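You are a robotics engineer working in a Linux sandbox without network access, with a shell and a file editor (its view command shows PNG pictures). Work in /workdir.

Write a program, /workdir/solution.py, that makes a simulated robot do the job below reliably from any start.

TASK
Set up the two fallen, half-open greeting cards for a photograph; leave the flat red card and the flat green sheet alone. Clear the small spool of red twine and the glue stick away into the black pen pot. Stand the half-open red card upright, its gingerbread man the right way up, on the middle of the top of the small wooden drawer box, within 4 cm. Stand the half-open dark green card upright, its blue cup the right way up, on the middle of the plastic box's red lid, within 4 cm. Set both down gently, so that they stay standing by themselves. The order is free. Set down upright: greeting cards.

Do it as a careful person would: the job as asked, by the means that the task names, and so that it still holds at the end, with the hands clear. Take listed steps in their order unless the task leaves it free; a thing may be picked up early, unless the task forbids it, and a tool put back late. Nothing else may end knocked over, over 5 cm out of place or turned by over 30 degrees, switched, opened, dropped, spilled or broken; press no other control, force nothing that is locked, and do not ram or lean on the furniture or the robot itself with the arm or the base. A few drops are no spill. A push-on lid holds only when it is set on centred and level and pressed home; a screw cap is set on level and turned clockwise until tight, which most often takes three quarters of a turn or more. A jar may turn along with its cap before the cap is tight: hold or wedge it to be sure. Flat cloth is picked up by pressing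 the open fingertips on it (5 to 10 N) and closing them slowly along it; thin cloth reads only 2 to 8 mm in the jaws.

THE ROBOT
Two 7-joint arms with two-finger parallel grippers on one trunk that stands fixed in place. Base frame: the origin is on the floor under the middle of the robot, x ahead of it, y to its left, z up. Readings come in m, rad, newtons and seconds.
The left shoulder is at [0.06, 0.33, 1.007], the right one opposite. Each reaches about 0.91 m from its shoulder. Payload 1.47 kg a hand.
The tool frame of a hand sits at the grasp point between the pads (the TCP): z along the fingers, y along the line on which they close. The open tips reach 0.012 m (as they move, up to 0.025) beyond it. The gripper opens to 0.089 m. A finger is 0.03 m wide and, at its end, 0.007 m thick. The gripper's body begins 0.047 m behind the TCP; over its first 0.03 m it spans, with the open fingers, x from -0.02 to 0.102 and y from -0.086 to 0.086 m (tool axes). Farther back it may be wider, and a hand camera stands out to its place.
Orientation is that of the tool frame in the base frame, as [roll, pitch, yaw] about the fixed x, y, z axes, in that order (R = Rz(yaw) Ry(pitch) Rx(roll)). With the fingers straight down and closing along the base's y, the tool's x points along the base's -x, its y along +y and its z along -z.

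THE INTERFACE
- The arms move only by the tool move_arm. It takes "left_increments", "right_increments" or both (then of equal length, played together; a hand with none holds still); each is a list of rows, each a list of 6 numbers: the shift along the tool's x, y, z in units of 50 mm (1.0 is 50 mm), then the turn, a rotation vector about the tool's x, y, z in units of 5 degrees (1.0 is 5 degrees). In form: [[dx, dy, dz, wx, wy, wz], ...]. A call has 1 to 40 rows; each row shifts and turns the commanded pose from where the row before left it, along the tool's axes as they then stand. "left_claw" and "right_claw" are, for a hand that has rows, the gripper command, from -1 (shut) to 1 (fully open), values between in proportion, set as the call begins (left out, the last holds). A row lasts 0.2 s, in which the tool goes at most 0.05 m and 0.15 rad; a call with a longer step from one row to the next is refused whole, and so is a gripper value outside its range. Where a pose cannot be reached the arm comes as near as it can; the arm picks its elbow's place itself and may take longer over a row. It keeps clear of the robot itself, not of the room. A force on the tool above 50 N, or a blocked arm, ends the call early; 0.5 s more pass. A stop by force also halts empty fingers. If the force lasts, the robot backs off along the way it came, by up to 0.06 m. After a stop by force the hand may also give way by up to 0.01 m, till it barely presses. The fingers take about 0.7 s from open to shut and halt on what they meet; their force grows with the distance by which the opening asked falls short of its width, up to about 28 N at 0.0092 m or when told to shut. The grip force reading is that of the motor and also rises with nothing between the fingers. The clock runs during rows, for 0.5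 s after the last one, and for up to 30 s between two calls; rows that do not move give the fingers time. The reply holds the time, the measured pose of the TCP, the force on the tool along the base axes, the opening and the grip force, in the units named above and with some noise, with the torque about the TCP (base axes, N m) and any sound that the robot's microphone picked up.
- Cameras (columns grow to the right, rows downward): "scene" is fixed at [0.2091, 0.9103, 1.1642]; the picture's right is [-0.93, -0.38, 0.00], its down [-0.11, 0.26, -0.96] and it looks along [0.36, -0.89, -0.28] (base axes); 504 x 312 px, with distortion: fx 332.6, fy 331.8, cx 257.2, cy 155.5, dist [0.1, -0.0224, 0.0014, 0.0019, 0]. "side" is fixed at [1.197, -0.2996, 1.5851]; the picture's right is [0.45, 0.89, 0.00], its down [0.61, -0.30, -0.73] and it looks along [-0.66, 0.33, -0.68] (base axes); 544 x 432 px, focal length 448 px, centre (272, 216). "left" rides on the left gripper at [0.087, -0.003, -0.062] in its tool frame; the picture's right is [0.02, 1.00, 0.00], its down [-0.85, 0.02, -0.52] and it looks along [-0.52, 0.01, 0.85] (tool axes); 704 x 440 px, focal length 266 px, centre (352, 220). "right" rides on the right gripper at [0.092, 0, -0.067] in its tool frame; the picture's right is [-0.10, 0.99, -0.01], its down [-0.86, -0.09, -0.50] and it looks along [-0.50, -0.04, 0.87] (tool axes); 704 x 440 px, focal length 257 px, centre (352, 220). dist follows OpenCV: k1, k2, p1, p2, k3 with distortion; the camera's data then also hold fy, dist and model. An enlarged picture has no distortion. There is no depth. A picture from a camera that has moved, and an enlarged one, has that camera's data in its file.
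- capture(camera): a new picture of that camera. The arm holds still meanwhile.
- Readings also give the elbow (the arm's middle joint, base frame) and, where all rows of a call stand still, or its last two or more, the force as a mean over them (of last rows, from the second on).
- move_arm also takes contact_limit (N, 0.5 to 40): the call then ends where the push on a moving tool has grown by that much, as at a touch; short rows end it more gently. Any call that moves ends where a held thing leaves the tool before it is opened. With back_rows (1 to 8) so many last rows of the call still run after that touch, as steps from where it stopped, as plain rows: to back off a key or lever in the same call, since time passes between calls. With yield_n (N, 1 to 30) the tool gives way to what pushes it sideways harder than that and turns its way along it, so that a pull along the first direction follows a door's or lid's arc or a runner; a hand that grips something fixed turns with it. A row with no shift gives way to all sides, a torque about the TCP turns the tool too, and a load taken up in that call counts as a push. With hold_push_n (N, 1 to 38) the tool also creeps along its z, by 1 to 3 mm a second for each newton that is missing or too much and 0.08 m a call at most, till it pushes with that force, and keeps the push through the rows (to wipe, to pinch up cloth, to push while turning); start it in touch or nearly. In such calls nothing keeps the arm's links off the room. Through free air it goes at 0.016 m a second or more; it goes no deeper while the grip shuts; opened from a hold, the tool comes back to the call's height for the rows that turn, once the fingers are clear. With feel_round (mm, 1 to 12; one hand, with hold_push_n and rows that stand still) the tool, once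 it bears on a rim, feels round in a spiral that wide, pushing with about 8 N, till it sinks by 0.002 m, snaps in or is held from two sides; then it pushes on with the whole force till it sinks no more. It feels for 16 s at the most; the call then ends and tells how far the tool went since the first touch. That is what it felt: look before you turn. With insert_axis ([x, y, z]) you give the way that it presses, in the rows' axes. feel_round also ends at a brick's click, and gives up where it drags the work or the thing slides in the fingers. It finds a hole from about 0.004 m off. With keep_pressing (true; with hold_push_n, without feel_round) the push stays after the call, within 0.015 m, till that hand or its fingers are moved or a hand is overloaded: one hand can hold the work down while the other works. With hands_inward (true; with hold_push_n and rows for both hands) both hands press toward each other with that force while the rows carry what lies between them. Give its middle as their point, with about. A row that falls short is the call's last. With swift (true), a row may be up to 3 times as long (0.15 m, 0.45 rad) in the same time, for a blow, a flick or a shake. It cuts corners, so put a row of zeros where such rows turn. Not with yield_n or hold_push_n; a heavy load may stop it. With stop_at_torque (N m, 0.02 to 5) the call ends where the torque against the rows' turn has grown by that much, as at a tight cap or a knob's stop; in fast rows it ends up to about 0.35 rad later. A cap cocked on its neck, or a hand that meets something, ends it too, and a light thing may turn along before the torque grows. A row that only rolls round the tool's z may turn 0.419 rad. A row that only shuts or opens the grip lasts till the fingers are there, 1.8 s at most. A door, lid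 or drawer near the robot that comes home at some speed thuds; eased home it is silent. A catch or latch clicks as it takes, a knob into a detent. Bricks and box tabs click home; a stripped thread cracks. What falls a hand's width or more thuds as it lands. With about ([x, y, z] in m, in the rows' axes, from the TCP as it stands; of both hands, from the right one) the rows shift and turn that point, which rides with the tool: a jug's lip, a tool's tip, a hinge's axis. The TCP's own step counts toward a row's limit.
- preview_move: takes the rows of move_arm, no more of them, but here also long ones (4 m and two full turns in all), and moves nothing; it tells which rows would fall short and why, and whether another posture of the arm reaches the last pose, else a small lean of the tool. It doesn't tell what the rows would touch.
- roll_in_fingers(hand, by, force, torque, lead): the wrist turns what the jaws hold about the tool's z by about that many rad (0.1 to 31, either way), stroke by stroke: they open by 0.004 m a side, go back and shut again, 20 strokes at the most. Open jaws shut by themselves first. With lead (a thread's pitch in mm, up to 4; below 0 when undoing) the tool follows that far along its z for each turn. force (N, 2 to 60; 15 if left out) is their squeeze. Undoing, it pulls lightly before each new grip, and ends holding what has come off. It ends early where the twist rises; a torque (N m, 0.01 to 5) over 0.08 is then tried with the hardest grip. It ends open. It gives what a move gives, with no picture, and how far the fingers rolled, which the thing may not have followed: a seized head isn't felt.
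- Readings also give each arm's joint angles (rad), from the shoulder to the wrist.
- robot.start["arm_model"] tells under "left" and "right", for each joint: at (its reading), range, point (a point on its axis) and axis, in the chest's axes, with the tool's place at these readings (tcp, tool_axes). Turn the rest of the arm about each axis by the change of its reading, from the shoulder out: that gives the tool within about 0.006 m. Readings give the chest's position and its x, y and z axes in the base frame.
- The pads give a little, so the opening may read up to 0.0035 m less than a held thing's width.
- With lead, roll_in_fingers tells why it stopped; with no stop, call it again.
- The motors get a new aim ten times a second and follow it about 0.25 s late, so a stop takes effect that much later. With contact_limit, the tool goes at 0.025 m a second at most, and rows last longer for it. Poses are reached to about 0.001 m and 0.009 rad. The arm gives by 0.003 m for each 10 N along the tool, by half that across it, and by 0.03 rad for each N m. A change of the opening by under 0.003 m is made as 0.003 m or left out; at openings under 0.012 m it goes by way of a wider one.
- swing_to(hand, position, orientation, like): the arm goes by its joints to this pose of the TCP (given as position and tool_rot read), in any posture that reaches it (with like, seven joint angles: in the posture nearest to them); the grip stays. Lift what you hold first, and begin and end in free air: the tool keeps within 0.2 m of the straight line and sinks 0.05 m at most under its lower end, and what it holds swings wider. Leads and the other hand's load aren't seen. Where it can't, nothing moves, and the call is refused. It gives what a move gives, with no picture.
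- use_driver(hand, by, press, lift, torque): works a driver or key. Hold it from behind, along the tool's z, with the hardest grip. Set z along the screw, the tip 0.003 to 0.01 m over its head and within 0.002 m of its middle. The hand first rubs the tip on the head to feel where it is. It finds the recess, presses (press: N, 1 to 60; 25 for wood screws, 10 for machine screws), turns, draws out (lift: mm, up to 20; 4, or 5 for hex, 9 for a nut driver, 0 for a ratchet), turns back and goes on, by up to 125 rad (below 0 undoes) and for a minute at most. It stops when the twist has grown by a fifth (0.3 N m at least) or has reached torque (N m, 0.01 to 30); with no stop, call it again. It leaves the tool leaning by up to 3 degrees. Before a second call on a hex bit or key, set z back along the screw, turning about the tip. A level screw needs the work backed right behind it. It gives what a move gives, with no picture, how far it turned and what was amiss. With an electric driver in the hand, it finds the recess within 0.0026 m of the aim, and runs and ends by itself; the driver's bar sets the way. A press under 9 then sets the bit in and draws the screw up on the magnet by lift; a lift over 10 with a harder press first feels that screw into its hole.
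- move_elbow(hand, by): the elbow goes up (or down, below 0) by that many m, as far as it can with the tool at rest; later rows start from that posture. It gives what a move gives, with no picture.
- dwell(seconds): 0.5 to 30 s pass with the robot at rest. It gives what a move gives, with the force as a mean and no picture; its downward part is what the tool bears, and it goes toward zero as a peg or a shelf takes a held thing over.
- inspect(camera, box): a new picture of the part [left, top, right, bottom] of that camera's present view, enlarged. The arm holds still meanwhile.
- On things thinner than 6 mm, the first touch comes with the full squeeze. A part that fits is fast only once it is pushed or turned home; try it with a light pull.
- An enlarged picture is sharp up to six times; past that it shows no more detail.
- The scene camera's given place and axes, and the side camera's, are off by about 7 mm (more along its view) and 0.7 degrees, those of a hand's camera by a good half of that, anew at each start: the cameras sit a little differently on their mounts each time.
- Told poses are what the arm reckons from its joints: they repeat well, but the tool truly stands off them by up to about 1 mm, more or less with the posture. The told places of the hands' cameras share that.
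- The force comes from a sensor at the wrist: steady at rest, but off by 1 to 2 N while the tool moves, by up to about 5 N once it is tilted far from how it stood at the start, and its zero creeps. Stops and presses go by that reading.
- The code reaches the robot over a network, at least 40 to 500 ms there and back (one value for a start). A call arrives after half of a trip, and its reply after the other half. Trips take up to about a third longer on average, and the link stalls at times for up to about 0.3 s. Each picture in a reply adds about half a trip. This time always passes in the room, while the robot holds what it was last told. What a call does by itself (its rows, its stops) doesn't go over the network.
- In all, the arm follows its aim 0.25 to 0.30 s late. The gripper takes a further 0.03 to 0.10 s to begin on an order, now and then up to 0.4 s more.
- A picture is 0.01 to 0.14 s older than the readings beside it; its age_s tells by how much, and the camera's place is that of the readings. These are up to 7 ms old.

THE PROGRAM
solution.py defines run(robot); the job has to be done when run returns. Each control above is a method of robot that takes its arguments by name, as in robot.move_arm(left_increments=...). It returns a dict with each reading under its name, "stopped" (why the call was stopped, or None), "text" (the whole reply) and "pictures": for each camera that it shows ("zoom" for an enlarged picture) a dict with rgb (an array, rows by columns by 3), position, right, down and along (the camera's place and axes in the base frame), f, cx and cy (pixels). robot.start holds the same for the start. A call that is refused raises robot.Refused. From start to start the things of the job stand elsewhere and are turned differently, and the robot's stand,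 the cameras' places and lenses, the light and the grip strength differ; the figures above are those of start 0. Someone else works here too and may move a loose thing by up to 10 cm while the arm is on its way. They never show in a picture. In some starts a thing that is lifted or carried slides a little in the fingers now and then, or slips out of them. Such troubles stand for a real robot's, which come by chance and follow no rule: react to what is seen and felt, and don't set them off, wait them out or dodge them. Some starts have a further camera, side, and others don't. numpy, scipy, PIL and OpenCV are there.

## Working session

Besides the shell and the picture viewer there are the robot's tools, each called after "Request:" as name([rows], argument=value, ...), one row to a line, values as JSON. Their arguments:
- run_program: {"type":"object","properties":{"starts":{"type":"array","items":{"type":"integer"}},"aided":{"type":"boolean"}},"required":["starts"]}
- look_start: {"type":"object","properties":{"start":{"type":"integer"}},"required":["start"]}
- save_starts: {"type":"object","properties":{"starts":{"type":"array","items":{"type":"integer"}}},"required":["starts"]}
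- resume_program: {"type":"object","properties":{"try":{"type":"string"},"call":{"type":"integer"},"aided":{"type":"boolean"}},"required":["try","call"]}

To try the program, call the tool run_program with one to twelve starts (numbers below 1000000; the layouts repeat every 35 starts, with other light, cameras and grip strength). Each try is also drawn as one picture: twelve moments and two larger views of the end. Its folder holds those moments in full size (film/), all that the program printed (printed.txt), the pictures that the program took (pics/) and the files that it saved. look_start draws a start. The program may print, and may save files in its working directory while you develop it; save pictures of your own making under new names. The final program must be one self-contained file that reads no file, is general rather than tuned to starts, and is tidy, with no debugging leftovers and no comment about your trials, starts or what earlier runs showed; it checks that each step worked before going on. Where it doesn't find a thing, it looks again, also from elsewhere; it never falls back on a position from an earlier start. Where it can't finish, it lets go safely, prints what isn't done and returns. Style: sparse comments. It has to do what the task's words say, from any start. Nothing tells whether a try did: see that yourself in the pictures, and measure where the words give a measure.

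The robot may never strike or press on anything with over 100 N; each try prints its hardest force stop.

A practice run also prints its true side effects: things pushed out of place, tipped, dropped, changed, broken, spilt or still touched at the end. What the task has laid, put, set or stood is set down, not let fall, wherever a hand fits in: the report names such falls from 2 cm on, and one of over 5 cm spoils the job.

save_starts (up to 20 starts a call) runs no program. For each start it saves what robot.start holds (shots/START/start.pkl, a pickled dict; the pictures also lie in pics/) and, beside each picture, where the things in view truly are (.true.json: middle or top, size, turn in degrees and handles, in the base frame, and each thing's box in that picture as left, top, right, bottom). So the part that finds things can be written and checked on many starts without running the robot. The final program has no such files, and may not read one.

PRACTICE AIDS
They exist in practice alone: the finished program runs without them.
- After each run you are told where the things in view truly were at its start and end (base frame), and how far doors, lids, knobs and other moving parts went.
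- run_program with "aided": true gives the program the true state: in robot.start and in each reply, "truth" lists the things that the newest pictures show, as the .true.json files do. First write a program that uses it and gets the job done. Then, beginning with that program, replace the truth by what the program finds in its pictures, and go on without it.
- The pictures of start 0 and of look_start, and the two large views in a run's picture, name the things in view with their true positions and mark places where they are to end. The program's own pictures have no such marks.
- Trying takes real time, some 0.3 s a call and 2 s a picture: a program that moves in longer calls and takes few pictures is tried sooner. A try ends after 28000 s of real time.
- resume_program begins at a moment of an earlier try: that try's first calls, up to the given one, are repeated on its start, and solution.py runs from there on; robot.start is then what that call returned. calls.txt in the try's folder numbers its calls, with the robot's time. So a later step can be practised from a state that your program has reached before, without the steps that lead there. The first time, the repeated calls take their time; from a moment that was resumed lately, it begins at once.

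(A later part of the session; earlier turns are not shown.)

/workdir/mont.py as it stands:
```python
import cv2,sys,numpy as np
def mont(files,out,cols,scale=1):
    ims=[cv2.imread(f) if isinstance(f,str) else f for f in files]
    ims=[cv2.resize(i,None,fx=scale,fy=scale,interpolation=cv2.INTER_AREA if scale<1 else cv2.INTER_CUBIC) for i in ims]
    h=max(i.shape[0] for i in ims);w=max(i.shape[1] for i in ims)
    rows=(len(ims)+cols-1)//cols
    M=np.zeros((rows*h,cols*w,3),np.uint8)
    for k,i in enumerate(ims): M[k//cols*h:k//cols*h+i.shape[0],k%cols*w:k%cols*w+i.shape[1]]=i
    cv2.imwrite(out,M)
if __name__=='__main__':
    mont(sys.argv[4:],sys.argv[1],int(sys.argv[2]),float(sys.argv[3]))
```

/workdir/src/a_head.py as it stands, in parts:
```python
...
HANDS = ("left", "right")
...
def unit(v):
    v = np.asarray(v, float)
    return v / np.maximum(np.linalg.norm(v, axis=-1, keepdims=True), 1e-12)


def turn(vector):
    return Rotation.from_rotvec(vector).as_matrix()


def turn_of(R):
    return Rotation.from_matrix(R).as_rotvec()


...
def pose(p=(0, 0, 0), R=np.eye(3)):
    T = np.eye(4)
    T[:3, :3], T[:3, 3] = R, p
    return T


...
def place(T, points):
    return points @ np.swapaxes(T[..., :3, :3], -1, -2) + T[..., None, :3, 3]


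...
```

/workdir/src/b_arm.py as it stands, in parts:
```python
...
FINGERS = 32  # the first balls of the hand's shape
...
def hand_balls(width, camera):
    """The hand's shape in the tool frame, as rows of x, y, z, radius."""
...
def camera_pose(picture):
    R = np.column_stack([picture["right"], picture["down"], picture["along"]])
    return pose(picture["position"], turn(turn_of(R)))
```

View /workdir/v/z.png

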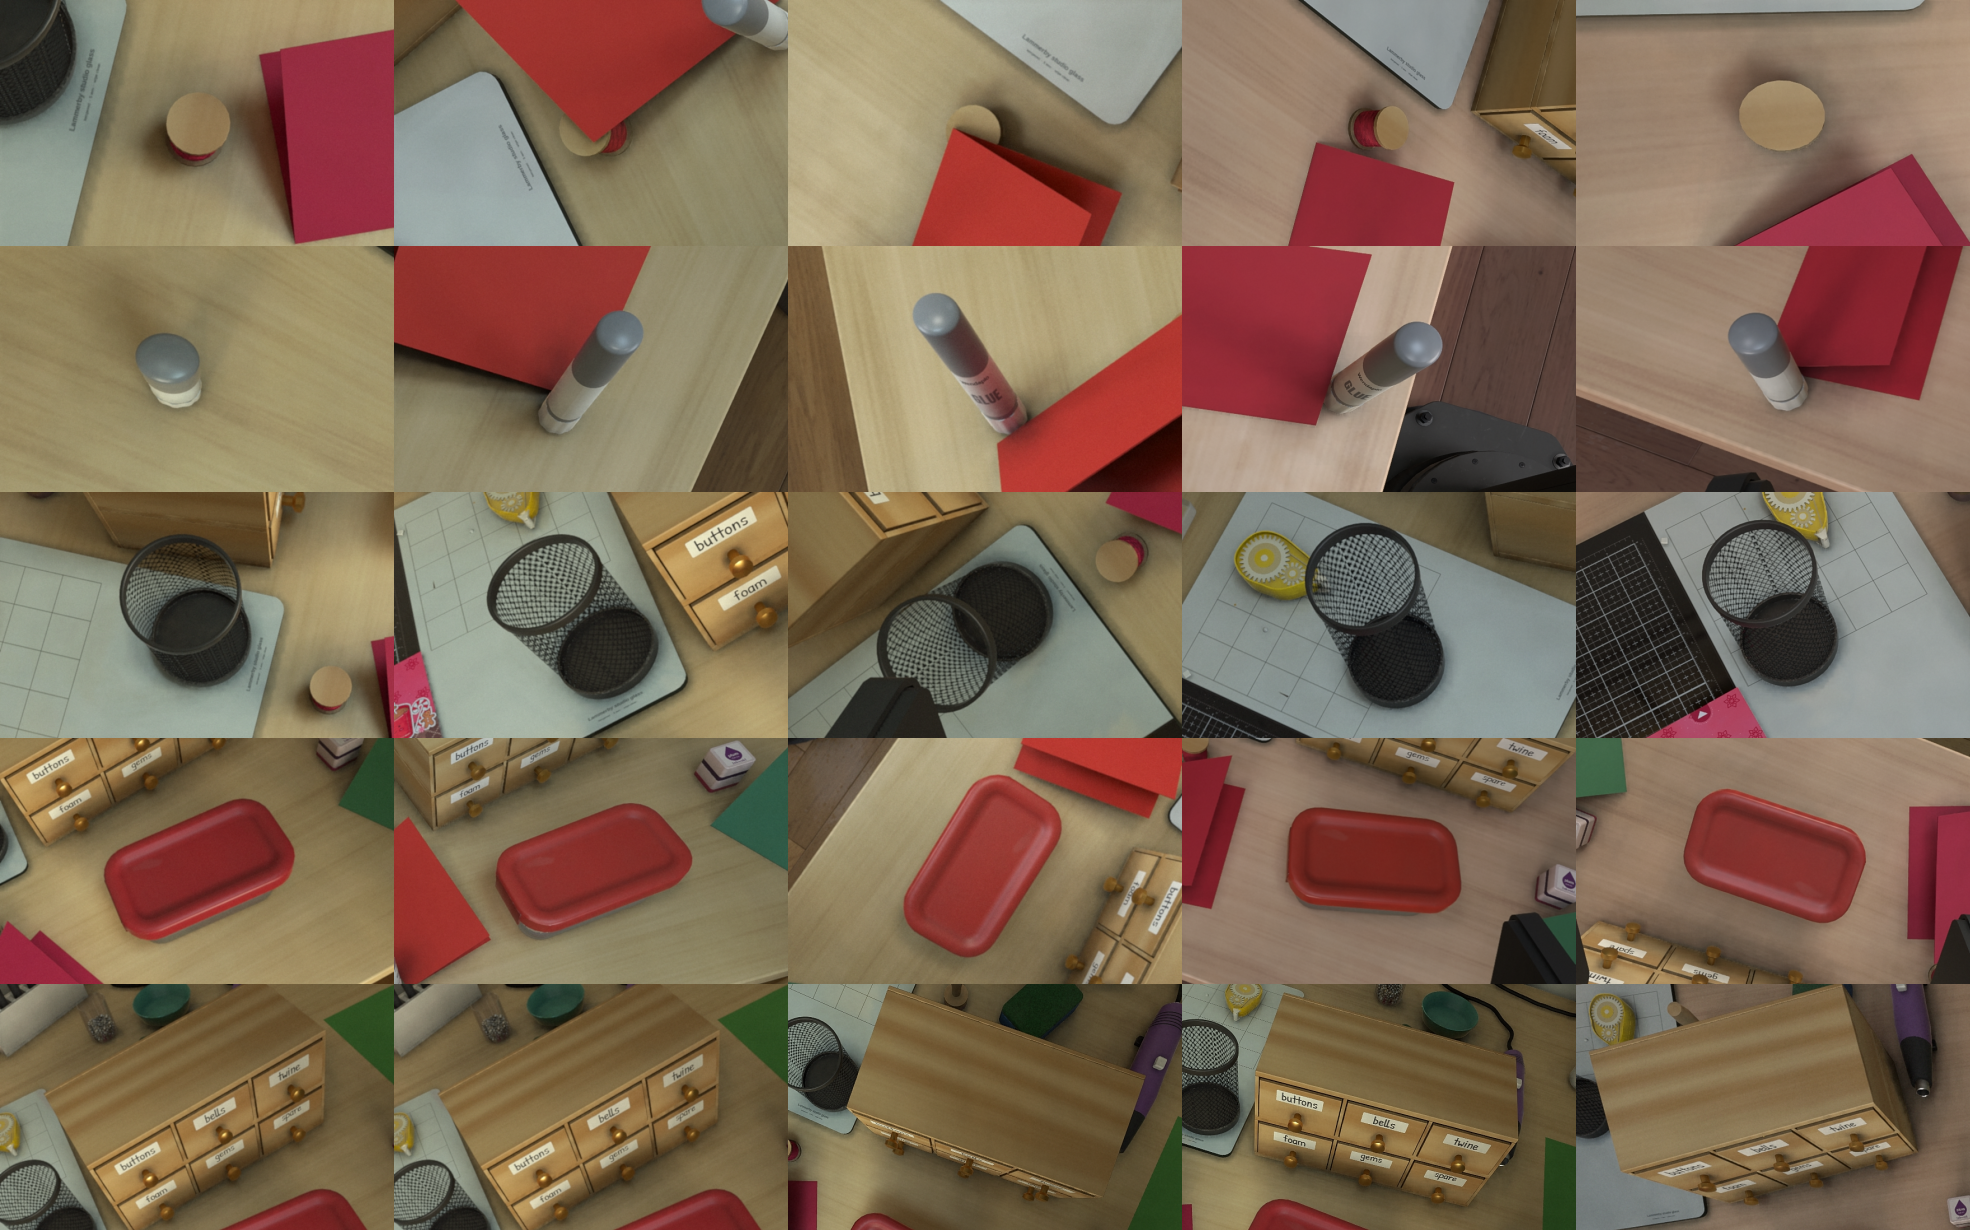

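View /workdir/v/a.png

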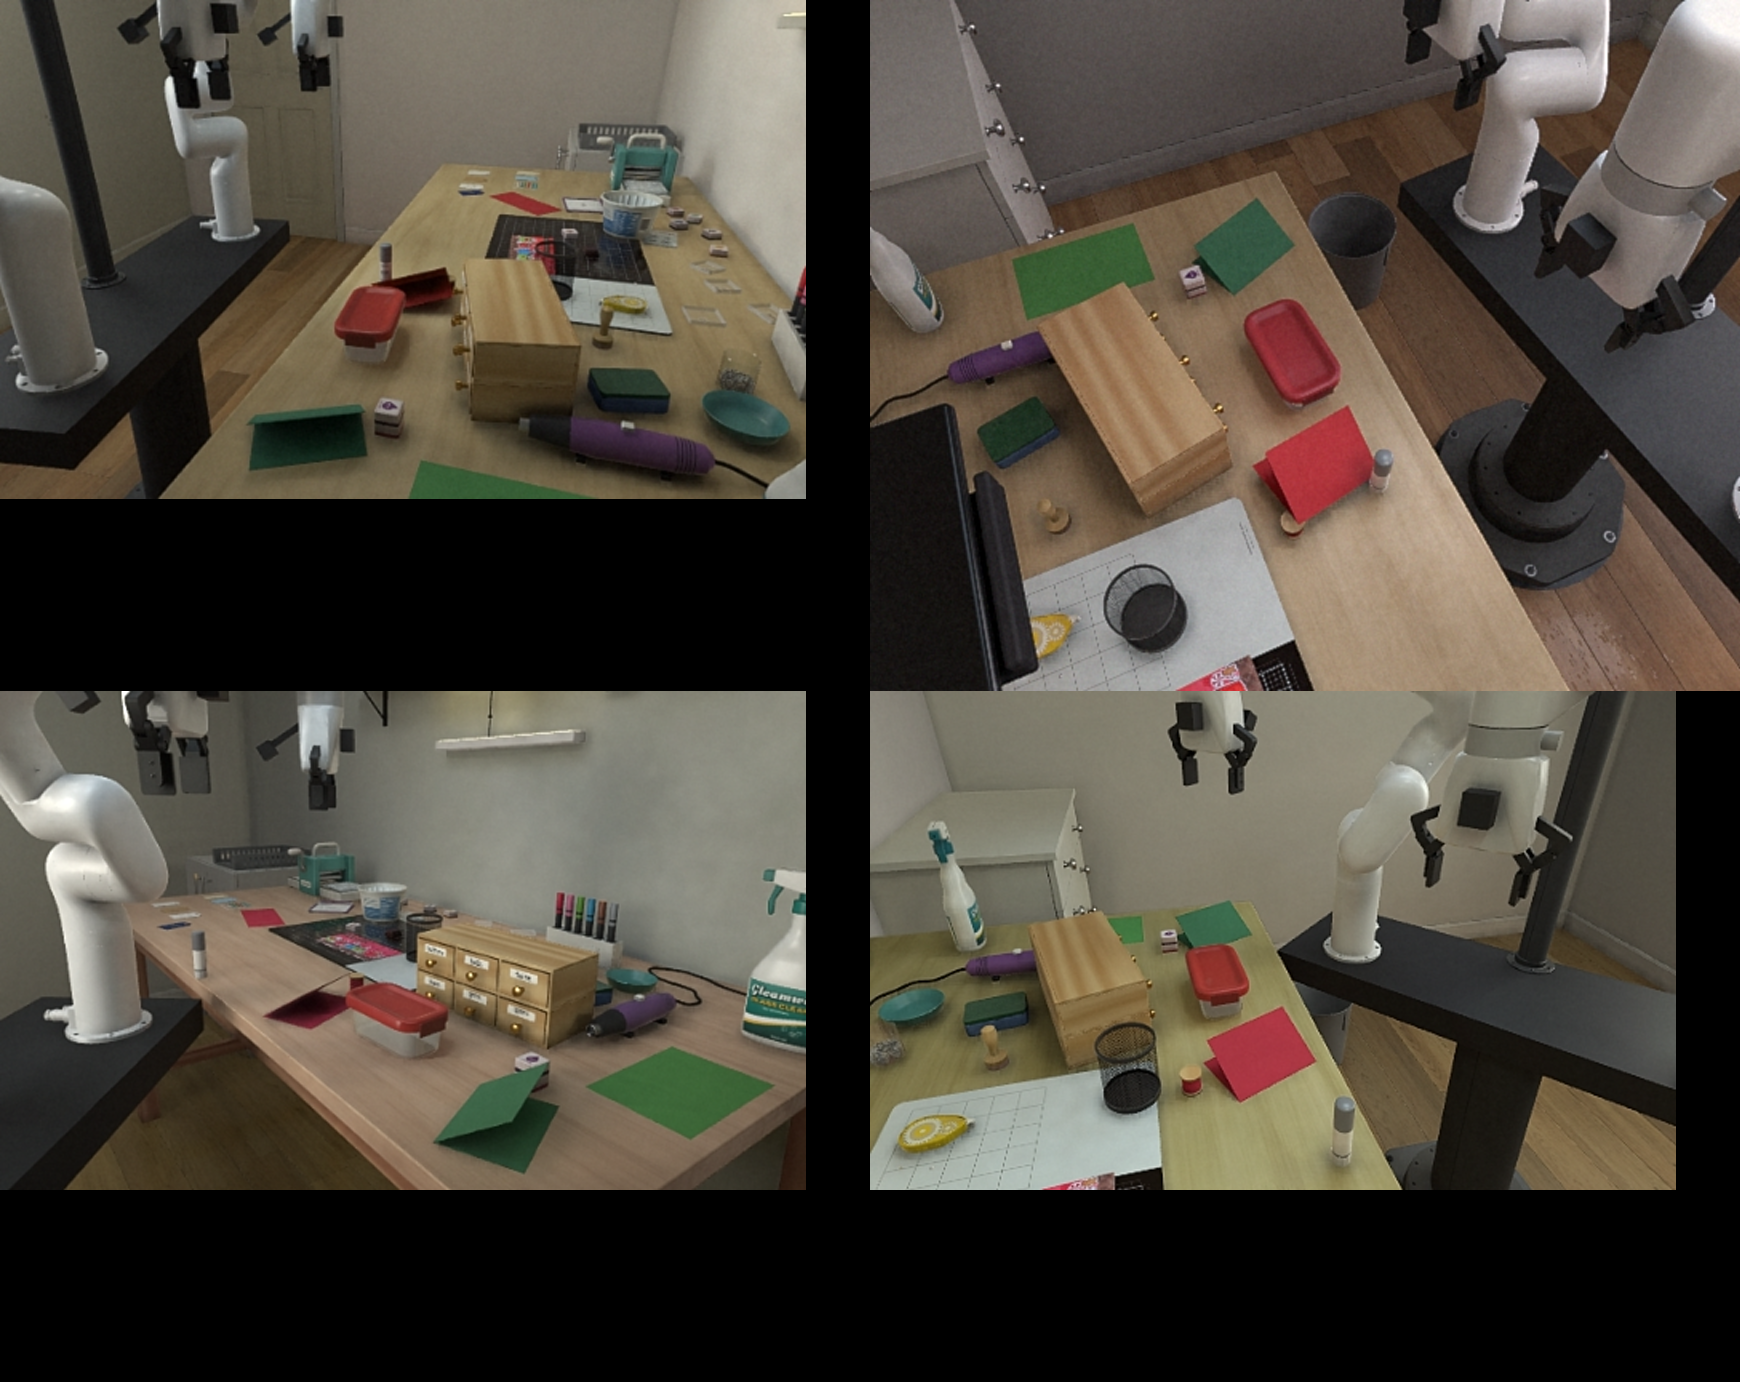

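Request:
run_program(starts=[30,33,34,24,7,9,12,15,18,21], aided=true)

```text
start 30: the program ran to its end; ended at 48 s after 39 calls; force stops 0; side effects: none; picture: runs/013_start30/film.png
truly, at the start (base frame, m): twine spool middle [0.605, -0.316, 0.772], turned -131.0 degrees; pen pot middle [0.666, -0.375, 0.812], turned -66.0 degrees; glue stick middle [0.585, -0.076, 0.805], turned -116.0 degrees; gingerbread greeting card middle [0.499, -0.267, 0.784], turned -108.0 degrees; small drawer box middle [0.564, -0.597, 0.82], turned -116.0 degrees; cocoa thank-you card middle [0.213, -0.61, 0.784], turned -106.0 degrees; lid middle [0.399, -0.441, 0.815], turned -129.0 degrees; scrap box middle [0.399, -0.441, 0.786], turned -129.0 degrees; bells drawer middle [0.555, -0.593, 0.841], slid to 0.0 (shut 0.0, open 0.095); buttons drawer middle [0.596, -0.509, 0.841], slid to 0.0 (shut 0.0, open 0.095); ink pad lid middle [0.316, -0.647, 0.787], turned -131.0 degrees; twine drawer middle [0.515, -0.677, 0.841], slid to 0.0 (shut 0.0, open 0.095); ink pad middle [0.316, -0.647, 0.783], turned -131.0 degrees; ink pad lid middle [0.316, -0.647, 0.769], turned -131.0 degrees; ink pad middle [0.316, -0.647, 0.764], turned -131.0 degrees; gems drawer middle [0.555, -0.593, 0.78], slid to 0.0 (shut 0.0, open 0.095)
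truly, at the end (base frame, m): twine spool middle [0.605, -0.316, 0.772], turned -131.0 degrees; pen pot middle [0.666, -0.375, 0.812], turned -66.0 degrees; glue stick middle [0.585, -0.076, 0.805], turned -116.0 degrees; gingerbread greeting card middle [0.499, -0.267, 0.784], turned -108.0 degrees; small drawer box middle [0.564, -0.597, 0.82], turned -116.0 degrees; cocoa thank-you card middle [0.213, -0.61, 0.784], turned -106.0 degrees; lid middle [0.399, -0.441, 0.815], turned -129.0 degrees; ink pad lid middle [0.316, -0.647, 0.787], turned -131.0 degrees; ink pad lid middle [0.316, -0.647, 0.769], turned -131.0 degrees; ink pad middle [0.316, -0.647, 0.764], turned -131.0 degrees; twine drawer middle [0.515, -0.677, 0.841], slid to 0.0 (shut 0.0, open 0.095); scrap box middle [0.399, -0.441, 0.786], turned -129.0 degrees; bells drawer middle [0.555, -0.593, 0.841], slid to 0.0 (shut 0.0, open 0.095)
truly, parts that move: bells drawer slides from 0 (shut) to 95 (open) mm: 0 at the start, 0 to 0 on the way, 0 at the end; buttons drawer slides from 0 (shut) to 95 (open) mm: 0 at the start, 0 to 0 on the way, 0 at the end; twine drawer slides from 0 (shut) to 95 (open) mm: 0 at the start, 0 to 0 on the way, 0 at the end; gems drawer slides from 0 (shut) to 95 (open) mm: 0 at the start, 0 to 0 on the way, 0 at the end; foam drawer slides from 0 (shut) to 95 (open) mm: 0 at the start, 0 to 0 on the way, 0 at the end

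start 33: the program ran to its end; ended at 46 s after 43 calls; force stops 0; side effects: none; picture: runs/013_start33/film.png
truly, at the start (base frame, m): twine spool middle [0.602, 0.082, 0.778], turned -96.0 degrees; pen pot middle [0.807, 0.072, 0.818], turned 71.0 degrees; glue stick middle [0.406, 0.068, 0.811], turned -133.0 degrees; gingerbread greeting card middle [0.498, 0.065, 0.791], turned -79.0 degrees; small drawer box middle [0.717, -0.162, 0.826], turned -96.0 degrees; cocoa thank-you card middle [0.444, -0.382, 0.791], turned -72.0 degrees; lid middle [0.51, -0.132, 0.822], turned -107.0 degrees; scrap box middle [0.51, -0.132, 0.793], turned -107.0 degrees
truly, at the end (base frame, m): twine spool middle [0.602, 0.082, 0.778], turned -96.0 degrees; pen pot middle [0.807, 0.072, 0.818], turned 71.0 degrees; glue stick middle [0.406, 0.068, 0.811], turned -133.0 degrees; gingerbread greeting card middle [0.498, 0.065, 0.791], turned -79.0 degrees; small drawer box middle [0.717, -0.162, 0.826], turned -96.0 degrees; cocoa thank-you card middle [0.444, -0.382, 0.791], turned -72.0 degrees; lid middle [0.51, -0.132, 0.822], turned -107.0 degrees
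truly, parts that move: pull tab slides from 0 (shut) to 12 (open) mm: 0 at the start, 0 to 0 on the way, 0 at the end; buttons drawer slides from 0 (shut) to 95 (open) mm: 0 at the start, 0 to 0 on the way, 0 at the end; bells drawer slides from 0 (shut) to 95 (open) mm: 0 at the start, 0 to 0 on the way, 0 at the end; foam drawer slides from 0 (shut) to 95 (open) mm: 0 at the start, 0 to 0 on the way, 0 at the end; gems drawer slides from 0 (shut) to 95 (open) mm: 0 at the start, 0 to 0 on the way, 0 at the end; twine drawer slides from 0 (shut) to 95 (open) mm: 0 at the start, 0 to 0 on the way, 0 at the end; spare drawer slides from 0 (shut) to 95 (open) mm: 0 at the start, 0 to 0 on the way, 0 at the end; glass cleaner spray trigger turns from 0 (shut) to 20 (open) degrees: -0 at the start, -0 to -0 on the way, -0 at the end

start 34: the program ran to its end; ended at 58 s after 47 calls; force stops 0; side effects: none; picture: runs/013_start34/film.png
truly, at the start (base frame, m): twine spool middle [0.598, 0.108, 0.768], turned -87.0 degrees; pen pot middle [0.691, 0.096, 0.807], turned -69.0 degrees; glue stick middle [0.502, 0.133, 0.8], turned 138.0 degrees; gingerbread greeting card middle [0.498, 0.066, 0.78], turned -82.0 degrees; small drawer box middle [0.756, -0.114, 0.816], turned -84.0 degrees; cocoa thank-you card middle [0.523, -0.377, 0.78], turned -62.0 degrees; lid middle [0.537, -0.131, 0.811], turned -86.0 degrees; scrap box middle [0.537, -0.131, 0.782], turned -86.0 degrees
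truly, at the end (base frame, m): twine spool middle [0.598, 0.108, 0.768], turned -87.0 degrees; pen pot middle [0.691, 0.096, 0.807], turned -69.0 degrees; glue stick middle [0.502, 0.133, 0.8], turned 138.0 degrees; gingerbread greeting card middle [0.498, 0.066, 0.78], turned -82.0 degrees; small drawer box middle [0.756, -0.114, 0.816], turned -84.0 degrees; cocoa thank-you card middle [0.523, -0.377, 0.78], turned -62.0 degrees; lid middle [0.537, -0.131, 0.811], turned -86.0 degrees
truly, parts that move: pull tab slides from 0 (shut) to 12 (open) mm: 0 at the start, 0 to 0 on the way, 0 at the end; buttons drawer slides from 0 (shut) to 95 (open) mm: 0 at the start, 0 to 0 on the way, 0 at the end; bells drawer slides from 0 (shut) to 95 (open) mm: 0 at the start, 0 to 0 on the way, 0 at the end; foam drawer slides from 0 (shut) to 95 (open) mm: 0 at the start, 0 to 0 on the way, 0 at the end; gems drawer slides from 0 (shut) to 95 (open) mm: 0 at the start, 0 to 0 on the way, 0 at the end; twine drawer slides from 0 (shut) to 95 (open) mm: 0 at the start, 0 to 0 on the way, 0 at the end; spare drawer slides from 0 (shut) to 95 (open) mm: 0 at the start, 0 to 0 on the way, 0 at the end

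start 24: the program ran to its end; ended at 54 s after 45 calls; force stops 0; side effects: none; picture: runs/013_start24/film.png
truly, at the start (base frame, m): twine spool middle [0.662, 0.065, 0.769], turned -94.0 degrees; pen pot middle [0.799, 0.119, 0.808], turned -92.0 degrees; glue stick middle [0.602, 0.123, 0.801], turned 104.0 degrees; gingerbread greeting card middle [0.548, 0.039, 0.781], turned -73.0 degrees; small drawer box middle [0.794, -0.174, 0.817], turned -94.0 degrees; cocoa thank-you card middle [0.526, -0.406, 0.781], turned -69.0 degrees; lid middle [0.563, -0.165, 0.812], turned -113.0 degrees; scrap box middle [0.563, -0.165, 0.783], turned -113.0 degrees; ink pad lid middle [0.63, -0.373, 0.784], turned -94.0 degrees; ink pad middle [0.63, -0.373, 0.78], turned -94.0 degrees; ink pad lid middle [0.63, -0.373, 0.765], turned -94.0 degrees; ink pad middle [0.63, -0.373, 0.761], turned -94.0 degrees
truly, at the end (base frame, m): twine spool middle [0.662, 0.065, 0.769], turned -94.0 degrees; pen pot middle [0.799, 0.119, 0.808], turned -92.0 degrees; glue stick middle [0.602, 0.123, 0.801], turned 104.0 degrees; gingerbread greeting card middle [0.548, 0.039, 0.781], turned -73.0 degrees; small drawer box middle [0.794, -0.174, 0.817], turned -94.0 degrees; cocoa thank-you card middle [0.526, -0.406, 0.781], turned -69.0 degrees; lid middle [0.563, -0.165, 0.812], turned -113.0 degrees
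truly, parts that move: buttons drawer slides from 0 (shut) to 95 (open) mm: 0 at the start, 0 to 0 on the way, 0 at the end; bells drawer slides from 0 (shut) to 95 (open) mm: 0 at the start, 0 to 0 on the way, 0 at the end; foam drawer slides from 0 (shut) to 95 (open) mm: 0 at the start, 0 to 0 on the way, 0 at the end; gems drawer slides from 0 (shut) to 95 (open) mm: 0 at the start, 0 to 0 on the way, 0 at the end; twine drawer slides from 0 (shut) to 95 (open) mm: 0 at the start, 0 to 0 on the way, 0 at the end; spare drawer slides from 0 (shut) to 95 (open) mm: 0 at the start, 0 to 0 on the way, 0 at the end

start 7: the program ran to its end; ended at 64 s after 47 calls; force stops 0; side effects: none; picture: runs/013_start7/film.png
truly, at the start (base frame, m): twine spool middle [0.638, 0.092, 0.78], turned -92.0 degrees; pen pot middle [0.757, 0.098, 0.819], turned 111.0 degrees; glue stick middle [0.553, 0.295, 0.812], turned -85.0 degrees; gingerbread greeting card middle [0.524, 0.063, 0.792], turned -69.0 degrees; small drawer box middle [0.775, -0.141, 0.828], turned -92.0 degrees; cocoa thank-you card middle [0.516, -0.383, 0.792], turned -68.0 degrees; lid middle [0.541, -0.131, 0.823], turned -86.0 degrees; scrap box middle [0.541, -0.131, 0.794], turned -86.0 degrees
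truly, at the end (base frame, m): twine spool middle [0.638, 0.092, 0.78], turned -92.0 degrees; pen pot middle [0.757, 0.098, 0.819], turned 111.0 degrees; glue stick middle [0.553, 0.295, 0.812], turned -85.0 degrees; gingerbread greeting card middle [0.524, 0.063, 0.792], turned -69.0 degrees; small drawer box middle [0.775, -0.141, 0.828], turned -92.0 degrees; cocoa thank-you card middle [0.516, -0.383, 0.792], turned -68.0 degrees; lid middle [0.541, -0.131, 0.823], turned -86.0 degrees
truly, parts that move: buttons drawer slides from 0 (shut) to 95 (open) mm: 0 at the start, 0 to 0 on the way, 0 at the end; bells drawer slides from 0 (shut) to 95 (open) mm: 0 at the start, 0 to 0 on the way, 0 at the end; foam drawer slides from 0 (shut) to 95 (open) mm: 0 at the start, 0 to 0 on the way, 0 at the end; gems drawer slides from 0 (shut) to 95 (open) mm: 0 at the start, 0 to 0 on the way, 0 at the end; twine drawer slides from 0 (shut) to 95 (open) mm: 0 at the start, 0 to 0 on the way, 0 at the end; spare drawer slides from 0 (shut) to 95 (open) mm: 0 at the start, 0 to 0 on the way, 0 at the end

start 9: the program ran to its end; ended at 49 s after 46 calls; force stops 0; side effects: none; picture: runs/013_start9/film.png
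truly, at the start (base frame, m): twine spool middle [0.612, 0.012, 0.782], turned -96.0 degrees; pen pot middle [0.728, -0.02, 0.822], turned 95.0 degrees; glue stick middle [0.488, 0.271, 0.815], turned 6.0 degrees; gingerbread greeting card middle [0.497, -0.009, 0.794], turned -73.0 degrees; small drawer box middle [0.74, -0.239, 0.83], turned -90.0 degrees; cocoa thank-you card middle [0.457, -0.454, 0.794], turned -72.0 degrees; lid middle [0.501, -0.204, 0.826], turned -89.0 degrees; scrap box middle [0.501, -0.204, 0.797], turned -89.0 degrees
truly, at the end (base frame, m): twine spool middle [0.612, 0.012, 0.782], turned -96.0 degrees; pen pot middle [0.728, -0.02, 0.822], turned 95.0 degrees; glue stick middle [0.488, 0.271, 0.815], turned 6.0 degrees; gingerbread greeting card middle [0.497, -0.009, 0.794], turned -73.0 degrees; small drawer box middle [0.74, -0.239, 0.83], turned -90.0 degrees; cocoa thank-you card middle [0.457, -0.454, 0.794], turned -72.0 degrees; lid middle [0.501, -0.204, 0.826], turned -89.0 degrees
truly, parts that move: buttons drawer slides from 0 (shut) to 95 (open) mm: 0 at the start, 0 to 0 on the way, 0 at the end; foam drawer slides from 0 (shut) to 95 (open) mm: 0 at the start, 0 to 0 on the way, 0 at the end; bells drawer slides from 0 (shut) to 95 (open) mm: 0 at the start, 0 to 0 on the way, 0 at the end; pull tab slides from 0 (shut) to 12 (open) mm: 0 at the start, 0 to 0 on the way, 0 at the end; twine drawer slides from 0 (shut) to 95 (open) mm: 0 at the start, 0 to 0 on the way, 0 at the end; spare drawer slides from 0 (shut) to 95 (open) mm: 0 at the start, 0 to 0 on the way, 0 at the end; gems drawer slides from 0 (shut) to 95 (open) mm: 0 at the start, 0 to 0 on the way, 0 at the end; blending foam slides from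 0 (shut) to 5 (open) mm: -0 at the start, -0 to -0 on the way, -0 at the end

start 12: the program ran to its end; ended at 50 s after 46 calls; force stops 0; side effects: none; picture: runs/013_start12/film.png
truly, at the start (base frame, m): twine spool middle [0.625, 0.156, 0.772], turned -87.0 degrees; pen pot middle [0.739, 0.183, 0.812], turned -171.0 degrees; glue stick middle [0.532, 0.444, 0.805], turned 158.0 degrees; gingerbread greeting card middle [0.514, 0.118, 0.785], turned -64.0 degrees; small drawer box middle [0.774, -0.068, 0.82], turned -88.0 degrees; cocoa thank-you card middle [0.544, -0.327, 0.785], turned -63.0 degrees; lid middle [0.561, -0.072, 0.816], turned -85.0 degrees; scrap box middle [0.561, -0.072, 0.787], turned -85.0 degrees
truly, at the end (base frame, m): twine spool middle [0.625, 0.156, 0.772], turned -87.0 degrees; pen pot middle [0.739, 0.183, 0.812], turned -171.0 degrees; glue stick middle [0.532, 0.444, 0.805], turned 158.0 degrees; gingerbread greeting card middle [0.514, 0.118, 0.785], turned -64.0 degrees; small drawer box middle [0.774, -0.068, 0.82], turned -88.0 degrees; cocoa thank-you card middle [0.544, -0.327, 0.785], turned -63.0 degrees; lid middle [0.561, -0.072, 0.816], turned -85.0 degrees
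truly, parts that move: pull tab slides from 0 (shut) to 12 (open) mm: 0 at the start, 0 to 0 on the way, 0 at the end; buttons drawer slides from 0 (shut) to 95 (open) mm: 0 at the start, 0 to 0 on the way, 0 at the end; bells drawer slides from 0 (shut) to 95 (open) mm: 0 at the start, 0 to 0 on the way, 0 at the end; foam drawer slides from 0 (shut) to 95 (open) mm: 0 at the start, 0 to 0 on the way, 0 at the end; twine drawer slides from 0 (shut) to 95 (open) mm: 0 at the start, 0 to 0 on the way, 0 at the end; gems drawer slides from 0 (shut) to 95 (open) mm: 0 at the start, 0 to 0 on the way, 0 at the end; spare drawer slides from 0 (shut) to 95 (open) mm: 0 at the start, 0 to 0 on the way, 0 at the end

start 15: the program ran to its end; ended at 47 s after 45 calls; force stops 0; side effects: none; picture: runs/013_start15/film.png
truly, at the start (base frame, m): twine spool middle [0.603, 0.141, 0.777], turned -85.0 degrees; pen pot middle [0.757, 0.218, 0.817], turned -60.0 degrees; glue stick middle [0.608, 0.246, 0.81], turned -45.0 degrees; gingerbread greeting card middle [0.494, 0.098, 0.789], turned -62.0 degrees; small drawer box middle [0.768, -0.08, 0.825], turned -80.0 degrees; cocoa thank-you card middle [0.54, -0.345, 0.789], turned -61.0 degrees; lid middle [0.542, -0.088, 0.821], turned -104.0 degrees; scrap box middle [0.542, -0.088, 0.792], turned -104.0 degrees
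truly, at the end (base frame, m): twine spool middle [0.603, 0.141, 0.777], turned -85.0 degrees; pen pot middle [0.757, 0.218, 0.817], turned -60.0 degrees; glue stick middle [0.608, 0.246, 0.81], turned -45.0 degrees; gingerbread greeting card middle [0.494, 0.098, 0.789], turned -62.0 degrees; small drawer box middle [0.768, -0.08, 0.825], turned -80.0 degrees; cocoa thank-you card middle [0.54, -0.345, 0.789], turned -61.0 degrees; lid middle [0.542, -0.088, 0.821], turned -104.0 degrees
truly, parts that move: pull tab slides from 0 (shut) to 12 (open) mm: 0 at the start, 0 to 0 on the way, 0 at the end; buttons drawer slides from 0 (shut) to 95 (open) mm: 0 at the start, 0 to 0 on the way, 0 at the end; bells drawer slides from 0 (shut) to 95 (open) mm: 0 at the start, 0 to 0 on the way, 0 at the end; foam drawer slides from 0 (shut) to 95 (open) mm: 0 at the start, 0 to 0 on the way, 0 at the end; twine drawer slides from 0 (shut) to 95 (open) mm: 0 at the start, 0 to 0 on the way, 0 at the end; gems drawer slides from 0 (shut) to 95 (open) mm: 0 at the start, 0 to 0 on the way, 0 at the end; spare drawer slides from 0 (shut) to 95 (open) mm: 0 at the start, 0 to 0 on the way, 0 at the end; blending foam slides from 0 (shut) to 5 (open) mm: -0 at the start, -0 to -0 on the way, -0 at the end

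start 18: the program ran to its end; ended at 65 s after 45 calls; force stops 0; side effects: none; picture: runs/013_start18/film.png
truly, at the start (base frame, m): twine spool middle [0.643, 0.208, 0.783], turned -87.0 degrees; pen pot middle [0.811, 0.251, 0.822], turned -83.0 degrees; glue stick middle [0.534, 0.535, 0.815], turned 14.0 degrees; gingerbread greeting card middle [0.533, 0.168, 0.795], turned -63.0 degrees; small drawer box middle [0.799, -0.013, 0.831], turned -86.0 degrees; cocoa thank-you card middle [0.568, -0.277, 0.795], turned -62.0 degrees; lid middle [0.572, -0.015, 0.826], turned -88.0 degrees; scrap box middle [0.572, -0.015, 0.797], turned -88.0 degrees; ink pad lid middle [0.667, -0.232, 0.798], turned -87.0 degrees; bells drawer middle [0.789, -0.014, 0.852], slid to 0.0 (shut 0.0, open 0.095); twine drawer middle [0.796, -0.107, 0.852], slid to 0.0 (shut 0.0, open 0.095); ink pad middle [0.667, -0.232, 0.794], turned -87.0 degrees; ink pad lid middle [0.667, -0.232, 0.78], turned -87.0 degrees; ink pad middle [0.667, -0.232, 0.775], turned -87.0 degrees; buttons drawer middle [0.783, 0.079, 0.852], slid to 0.0 (shut 0.0, open 0.095); gems drawer middle [0.789, -0.014, 0.791], slid to 0.0 (shut 0.0, open 0.095)
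truly, at the end (base frame, m): twine spool middle [0.643, 0.208, 0.783], turned -87.0 degrees; pen pot middle [0.811, 0.251, 0.822], turned -83.0 degrees; glue stick middle [0.534, 0.535, 0.815], turned 14.0 degrees; gingerbread greeting card middle [0.533, 0.168, 0.795], turned -63.0 degrees; small drawer box middle [0.799, -0.013, 0.831], turned -86.0 degrees; cocoa thank-you card middle [0.568, -0.277, 0.795], turned -62.0 degrees; lid middle [0.572, -0.015, 0.826], turned -88.0 degrees
truly, parts that move: bells drawer slides from 0 (shut) to 95 (open) mm: 0 at the start, 0 to 0 on the way, 0 at the end; twine drawer slides from 0 (shut) to 95 (open) mm: 0 at the start, 0 to 0 on the way, 0 at the end; buttons drawer slides from 0 (shut) to 95 (open) mm: 0 at the start, 0 to 0 on the way, 0 at the end; gems drawer slides from 0 (shut) to 95 (open) mm: 0 at the start, 0 to 0 on the way, 0 at the end; pull tab slides from 0 (shut) to 12 (open) mm: 0 at the start, 0 to 0 on the way, 0 at the end; foam drawer slides from 0 (shut) to 95 (open) mm: 0 at the start, 0 to 0 on the way, 0 at the end; spare drawer slides from 0 (shut) to 95 (open) mm: 0 at the start, 0 to 0 on the way, 0 at the end

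start 21: the program ran to its end; ended at 56 s after 44 calls; force stops 0; side effects: none; picture: runs/013_start21/film.png
truly, at the start (base frame, m): twine spool middle [0.595, 0.117, 0.766], turned -90.0 degrees; pen pot middle [0.81, 0.142, 0.806], turned -15.0 degrees; glue stick middle [0.583, 0.335, 0.799], turned -165.0 degrees; gingerbread greeting card middle [0.483, 0.083, 0.778], turned -66.0 degrees; small drawer box middle [0.744, -0.115, 0.814], turned -84.0 degrees; cocoa thank-you card middle [0.494, -0.363, 0.778], turned -65.0 degrees; lid middle [0.508, -0.118, 0.81], turned -109.0 degrees; scrap box middle [0.508, -0.118, 0.78], turned -109.0 degrees
truly, at the end (base frame, m): twine spool middle [0.595, 0.117, 0.766], turned -90.0 degrees; pen pot middle [0.81, 0.142, 0.806], turned -15.0 degrees; glue stick middle [0.583, 0.335, 0.799], turned -165.0 degrees; gingerbread greeting card middle [0.483, 0.083, 0.778], turned -66.0 degrees; small drawer box middle [0.744, -0.115, 0.814], turned -84.0 degrees; cocoa thank-you card middle [0.494, -0.363, 0.778], turned -65.0 degrees; lid middle [0.508, -0.118, 0.81], turned -109.0 degrees
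truly, parts that move: pull tab slides from 0 (shut) to 12 (open) mm: 0 at the start, 0 to 0 on the way, 0 at the end; buttons drawer slides from 0 (shut) to 95 (open) mm: 0 at the start, 0 to 0 on the way, 0 at the end; bells drawer slides from 0 (shut) to 95 (open) mm: 0 at the start, 0 to 0 on the way, 0 at the end; foam drawer slides from 0 (shut) to 95 (open) mm: 0 at the start, 0 to 0 on the way, 0 at the end; twine drawer slides from 0 (shut) to 95 (open) mm: 0 at the start, 0 to 0 on the way, 0 at the end; gems drawer slides from 0 (shut) to 95 (open) mm: 0 at the start, 0 to 0 on the way, 0 at the end; spare drawer slides from 0 (shut) to 95 (open) mm: 0 at the start, 0 to 0 on the way, 0 at the end; glass cleaner spray trigger turns from 0 (shut) to 20 (open) degrees: -0 at the start, -0 to -0 on the way, -0 at the end
```

```bash
cd /workdir; for s in 30 33 34 24 7 9 12 15 18 21; do cp runs/013_start$s/survey.pkl data/$s.pkl; done; rm -rf runs/01[0-3]*/pics
cat > src/c_view.py <<'E'


# ---------------------------------------------------------------- pictures

def ramp(x, low, high):
    return np.clip((x - low) / (high - low), 0, 1)


def blur(image, sigma):
    return cv2.GaussianBlur(image, (0, 0), sigma)


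class View:
    """One picture of a hand's camera, with the hand's own fingers masked out."""

    def __init__(self, picture, hand, tool, width):
        self.hand, self.rgb, self.f = hand, np.asarray(picture["rgb"], np.uint8), picture["f"]
        self.middle = np.array([picture["cx"], picture["cy"]]) - 0.5
        self.T = self.told = camera_pose(picture)
        self.free = np.ones(self.rgb.shape[:2], np.uint8)
        balls = hand_balls(width, np.zeros(3))
        pad, link, root = np.arange(13), np.r_[13, 14, 15, 32, 33, 34], np.r_[15, 32, 35]
        other = lambda part: part + np.where(part < FINGERS, 16, 6)
        corners = np.array([(x, y, z) for x in (-1, 1) for y in (-1, 1) for z in (-1, 1)])
        palm = corners * (0.03, 0.055, 0.02) + (0, 0, -0.065)
        for part in (pad, link, root, other(pad), other(link), other(root)):
            self.cover(self.free, place(tool, (balls[part, None, :3] + corners * (balls[part, None, 3:] + 0.002))
                                        .reshape(-1, 3)), 0)
        self.cover(self.free, place(tool, palm), 0)

    @property
    def eye(self):
        return self.T[:3, 3]

    def project(self, points):
        c = (points - self.eye) @ self.T[:3, :3]
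        return np.clip(c[..., :2] * (self.f / np.maximum(c[..., 2:], 1e-4)) + self.middle, -2e4, 2e4)

    def rays(self, pixels):
        return unit(np.concatenate([(pixels - self.middle) / self.f, np.ones_like(pixels[..., :1])], -1))

    def cover(self, mask, points, value):
        cv2.fillConvexPoly(mask, cv2.convexHull(np.round(self.project(points)).astype(np.int32)), value)

    def sample(self, image, points):
        pixels = self.project(points).astype(np.float32)
        flat = np.resize(pixels, (pixels.size // 2 // 256 + 1, 256, 2))
        values = cv2.remap(image, flat, None, cv2.INTER_LINEAR)
        return values.reshape(-1, *image.shape[2:])[:pixels.size // 2].reshape(*points.shape[:-1], *image.shape[2:])

    def flat(self, image, grid, z):
        """The image as it would lie on the level plane at height z; rows go along x, columns along y."""
        corner, step, shape = grid
        plane = np.column_stack([step * Y, step * X, np.r_[corner, z] - self.eye])
        H = np.array([[self.f, 0, self.middle[0]], [0, self.f, self.middle[1]], [0, 0, 1]]) @ self.T[:3, :3].T @ plane
        out = cv2.warpPerspective(image, H, shape[::-1], flags=cv2.INTER_LINEAR | cv2.WARP_INVERSE_MAP)
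        out[np.add.outer(H[2, 1] * np.arange(shape[0]), H[2, 0] * np.arange(shape[1])) + H[2, 2] < 0.01] = 0
        return out


def grid_over(low, high, step):
    return np.array(low, float), step, tuple(int(n) for n in np.ceil(np.subtract(high, low) / step))


def desk_height(views, area):
    """The height at which the pictures, laid flat, agree best."""
    grid = grid_over(*area, 0.008)
    layers = []
    for view in views:
        grey = np.log(view.rgb.mean(2, dtype=np.float32) + 8)
        layers.append(np.tanh(10 * (blur(grey, 2) - blur(grey, 6))) * view.free)
    heights = np.arange(0.6, 0.92, 0.005)
    agreement = []
    for z in heights:
        flats = np.array([view.flat(layer, grid, z) for view, layer in zip(views, layers)])
        agreement.append((flats.sum(0) ** 2).sum() / (flats ** 2).sum())
    return heights[np.argmax(agreement)]


def calibrate(views, area):
    """Each hand camera's small offset on its bracket, and the desk's height, from features seen twice."""
    z = desk_height(views, area)
    grid = grid_over(*area, 0.0015)
    sift, features = cv2.SIFT_create(1500, contrastThreshold=0.012), []
    for view in views:
        grey = view.flat(np.uint8(np.sqrt(view.rgb.mean(2)) * 15.9), grid, z)
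        free = cv2.erode(view.flat(view.free, grid, z), np.ones((15, 15)))
        keys = {k.pt: cv2.KeyPoint(*k.pt, k.size, 0, k.response, k.octave) for k in sift.detect(grey, free) if k.size < 9}
        keys, codes = sift.compute(grey, list(keys.values()))
        if len(keys) > 10:
            spots = np.array([(*(grid[0] + grid[1] * (np.array(k.pt[::-1]) - 0.25)), z) for k in keys])
            features.append((view, spots, view.rays(view.project(spots)), unit(codes)))
    pairs = []
    for k, (a, spots_a, rays_a, codes_a) in enumerate(features):
        for b, spots_b, rays_b, codes_b in features[:k]:
            near = np.abs(spots_a[:, None, :2] - spots_b[None, :, :2]).max(2) < 0.025
            miss = np.where(near, 1 - codes_a @ codes_b.T, 1)
            first, second = np.partition(miss, 1, axis=1)[:, :2].T
            i = np.flatnonzero((first < 0.07) & (first < 0.5 * second))
            if len(i) > 3 and np.linalg.norm(a.eye - b.eye) > 0.1:
                pairs.append((a, rays_a[i], b, rays_b[miss.argmin(1)[i]]))

    def offsets(x):
        return {hand: pose(p[:3] * 0.004, turn(p[3:] * 0.007)) for hand, p in zip(HANDS, x.reshape(2, 6))}

    def meetings(x):
        fix, out = offsets(x), []
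        for a, rays_a, b, rays_b in pairs:
            A, B = a.told @ fix[a.hand], b.told @ fix[b.hand]
            ra, rb, base = rays_a @ A[:3, :3].T, rays_b @ B[:3, :3].T, B[:3, 3] - A[:3, 3]
            n = np.cross(ra, rb)
            length = (np.cross(base, rb) * n).sum(1) / (n * n).sum(1)
            out.append(np.column_stack([unit(n) @ base, A[2, 3] + length * ra[:, 2]]))
        return np.vstack(out)

    x = np.zeros(12)
    if not pairs:
        return offsets(x), z
    for scale in (0.004, 0.002, 0.001, 0.0007):
        weight = 0.15 / np.hypot(scale, meetings(x)[:, 0]) * np.sqrt(scale / 0.0007)
        x = least_squares(lambda x: np.r_[meetings(x)[:, 0] * weight, x], x).x
    miss, height = meetings(x).T
    return offsets(x), z, miss, height
E
cat > dev.py <<'E'
import pickle,sys,time,glob
import numpy as np,cv2
from mont import mont
src=''.join(open(f).read() for f in sorted(glob.glob('/workdir/src/*.py')))
exec(compile(src,'all.py','exec'),globals()); open('/workdir/all.py','w').write(src)
STARTS=sorted(int(f.split('/')[-1][:-4]) for f in glob.glob('/workdir/data/[0-9]*.pkl'))
def load(s):
    d=pickle.load(open(f'/workdir/data/{s}.pkl','rb')); V=[]
    for v in d['views']:
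        p=dict(v,rgb=cv2.imdecode(v['rgb'],1)); w=View(p,v['hand'],v['tool'],v['width']); w.what=v['what']; V.append(w)
    return d,V
E
cat > t6.py <<'E'
from dev import *
area=((0.05,-0.85),(1.1,0.9))
for s in STARTS:
    d,V=load(s); S=[v for v in V if not v.what]; t0=time.time()
    fix,z,miss,h=calibrate(S,area); desk=d['truth']['glue stick']['foot_top_z'][0]
    ok=np.abs(miss)<0.001; H=np.histogram(h[ok]-desk,np.arange(-0.005,0.0125,0.001))[0]
    print(s,round(time.time()-t0,1),'z0 %.3f'%(z-desk),len(miss),'inl %.2f'%ok.mean(),H,[(np.round(fix[g][:3,3]*1e3).tolist(),np.round(np.degrees(turn_of(fix[g][:3,:3])),1).tolist()) for g in HANDS])
ims=[(v.rgb*(0.5+0.5*v.free[...,None])+60*(1-v.free[...,None])*np.array([0,0,1])).astype(np.uint8)[...,::-1] for v in (S[0],S[7])]
mont(ims,'v/a.png',2,1)
E
python3 t6.py
```

```text
0 5.2 z0 0.001 1824 inl 0.51 [  3   1   2   5   7   7   5  16  11  10  19  24  39  69 109  83 120] [([2.0, -2.0, 11.0], [0.5, 0.1, 0.1]), ([-1.0, -1.0, -0.0], [-0.1, -0.1, 0.1])]
1 4.4 z0 0.002 2477 inl 0.61 [  3   4  13  10  17  26  56  85 154 191 260 252 195  77  19  13   7] [([1.0, -2.0, -5.0], [-0.1, -0.1, 0.3]), ([4.0, -3.0, 9.0], [0.2, 0.2, -0.3])]
4 4.8 z0 0.000 2235 inl 0.63 [  4   4   2  14  10  13  15  29  43  59 107 183 244 297 125  60  29] [([2.0, -0.0, -3.0], [0.1, -0.0, 0.0]), ([2.0, 3.0, -6.0], [0.0, 0.2, 0.0])]
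5 6.0 z0 0.001 1781 inl 0.19 [15 11 25 11 12  6  9  9  2  7  3  1  2  8  3  2  1] [([-0.0, 2.0, 1.0], [-0.3, 0.0, 0.3]), ([1.0, -3.0, -3.0], [0.1, -0.0, 0.4])]
7 5.4 z0 0.011 2117 inl 0.62 [  0   3   1   8   4  11  18  15  13  20  25  79 124 178 277 272  92] [([-0.0, -1.0, 5.0], [-0.0, 0.2, -0.1]), ([-3.0, -2.0, 5.0], [0.1, 0.1, 0.1])]
9 4.9 z0 0.004 2704 inl 0.60 [  5   6   4   5   7  10  21  17  11  18  33 127 127 189 298 321 166] [([2.0, 2.0, -8.0], [0.0, 0.1, 0.1]), ([-2.0, -1.0, -1.0], [-0.3, 0.1, 0.0])]
12 5.5 z0 0.009 3606 inl 0.59 [  9  12   8  15  17  21  19  18  11  22  27  48 126 247 275 391 364] [([3.0, -5.0, -2.0], [-0.2, -0.4, 0.1]), ([-2.0, -1.0, 0.0], [-0.0, 0.1, -0.0])]
15 5.2 z0 0.004 3939 inl 0.62 [  6  13  10  14  24  27  15  19  25  55 149 261 298 561 544 127  35] [([0.0, 4.0, -5.0], [-0.2, -0.1, 0.3]), ([-3.0, -1.0, -3.0], [0.2, 0.4, -0.3])]
18 5.1 z0 -0.002 2948 inl 0.47 [ 14  20  19  15  13   9  40  57 120 192 203 214 186  62  32  15   6] [([1.0, -3.0, -2.0], [0.0, -0.2, 0.7]), ([0.0, -6.0, 4.0], [0.4, -0.2, 0.1])]
21 5.6 z0 0.005 2857 inl 0.61 [  1   2   9   6  11  13   9  19  22  27  35  77 133 230 416 353 132] [([1.0, 1.0, -1.0], [-0.2, -0.3, 0.1]), ([0.0, -5.0, 2.0], [0.1, -0.2, -0.0])]
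24 5.3 z0 -0.003 3289 inl 0.53 [ 12  15  12  13  19  17  20  22  34  43  98 159 227 254 244 215  97] [([-0.0, -5.0, -7.0], [0.2, -0.2, 0.4]), ([-0.0, -2.0, -2.0], [0.0, -0.3, 0.2])]
30 5.7 z0 0.004 3588 inl 0.49 [  7  12   8  13  21  26  25  33  28  67  95 153 246 293 246 174  78] [([-5.0, 3.0, 3.0], [-0.0, 0.5, -0.2]), ([1.0, -1.0, -5.0], [0.1, -0.1, 0.3])]
33 5.9 z0 0.013 4105 inl 0.65 [  2   7  12  19  19  29  46  31  29  41  82 205 389 418 633 385  94] [([-3.0, 2.0, 5.0], [0.1, -0.2, -0.1]), ([3.0, -2.0, 8.0], [0.1, -0.0, -0.1])]
34 5.7 z0 0.003 4012 inl 0.55 [  6  13  10  36  20  33  43  47 148 160 242 313 344 260 118  55  38] [([-2.0, -1.0, -6.0], [-0.1, 0.1, -0.1]), ([-2.0, 1.0, -9.0], [-0.2, 0.1, 0.3])]
```

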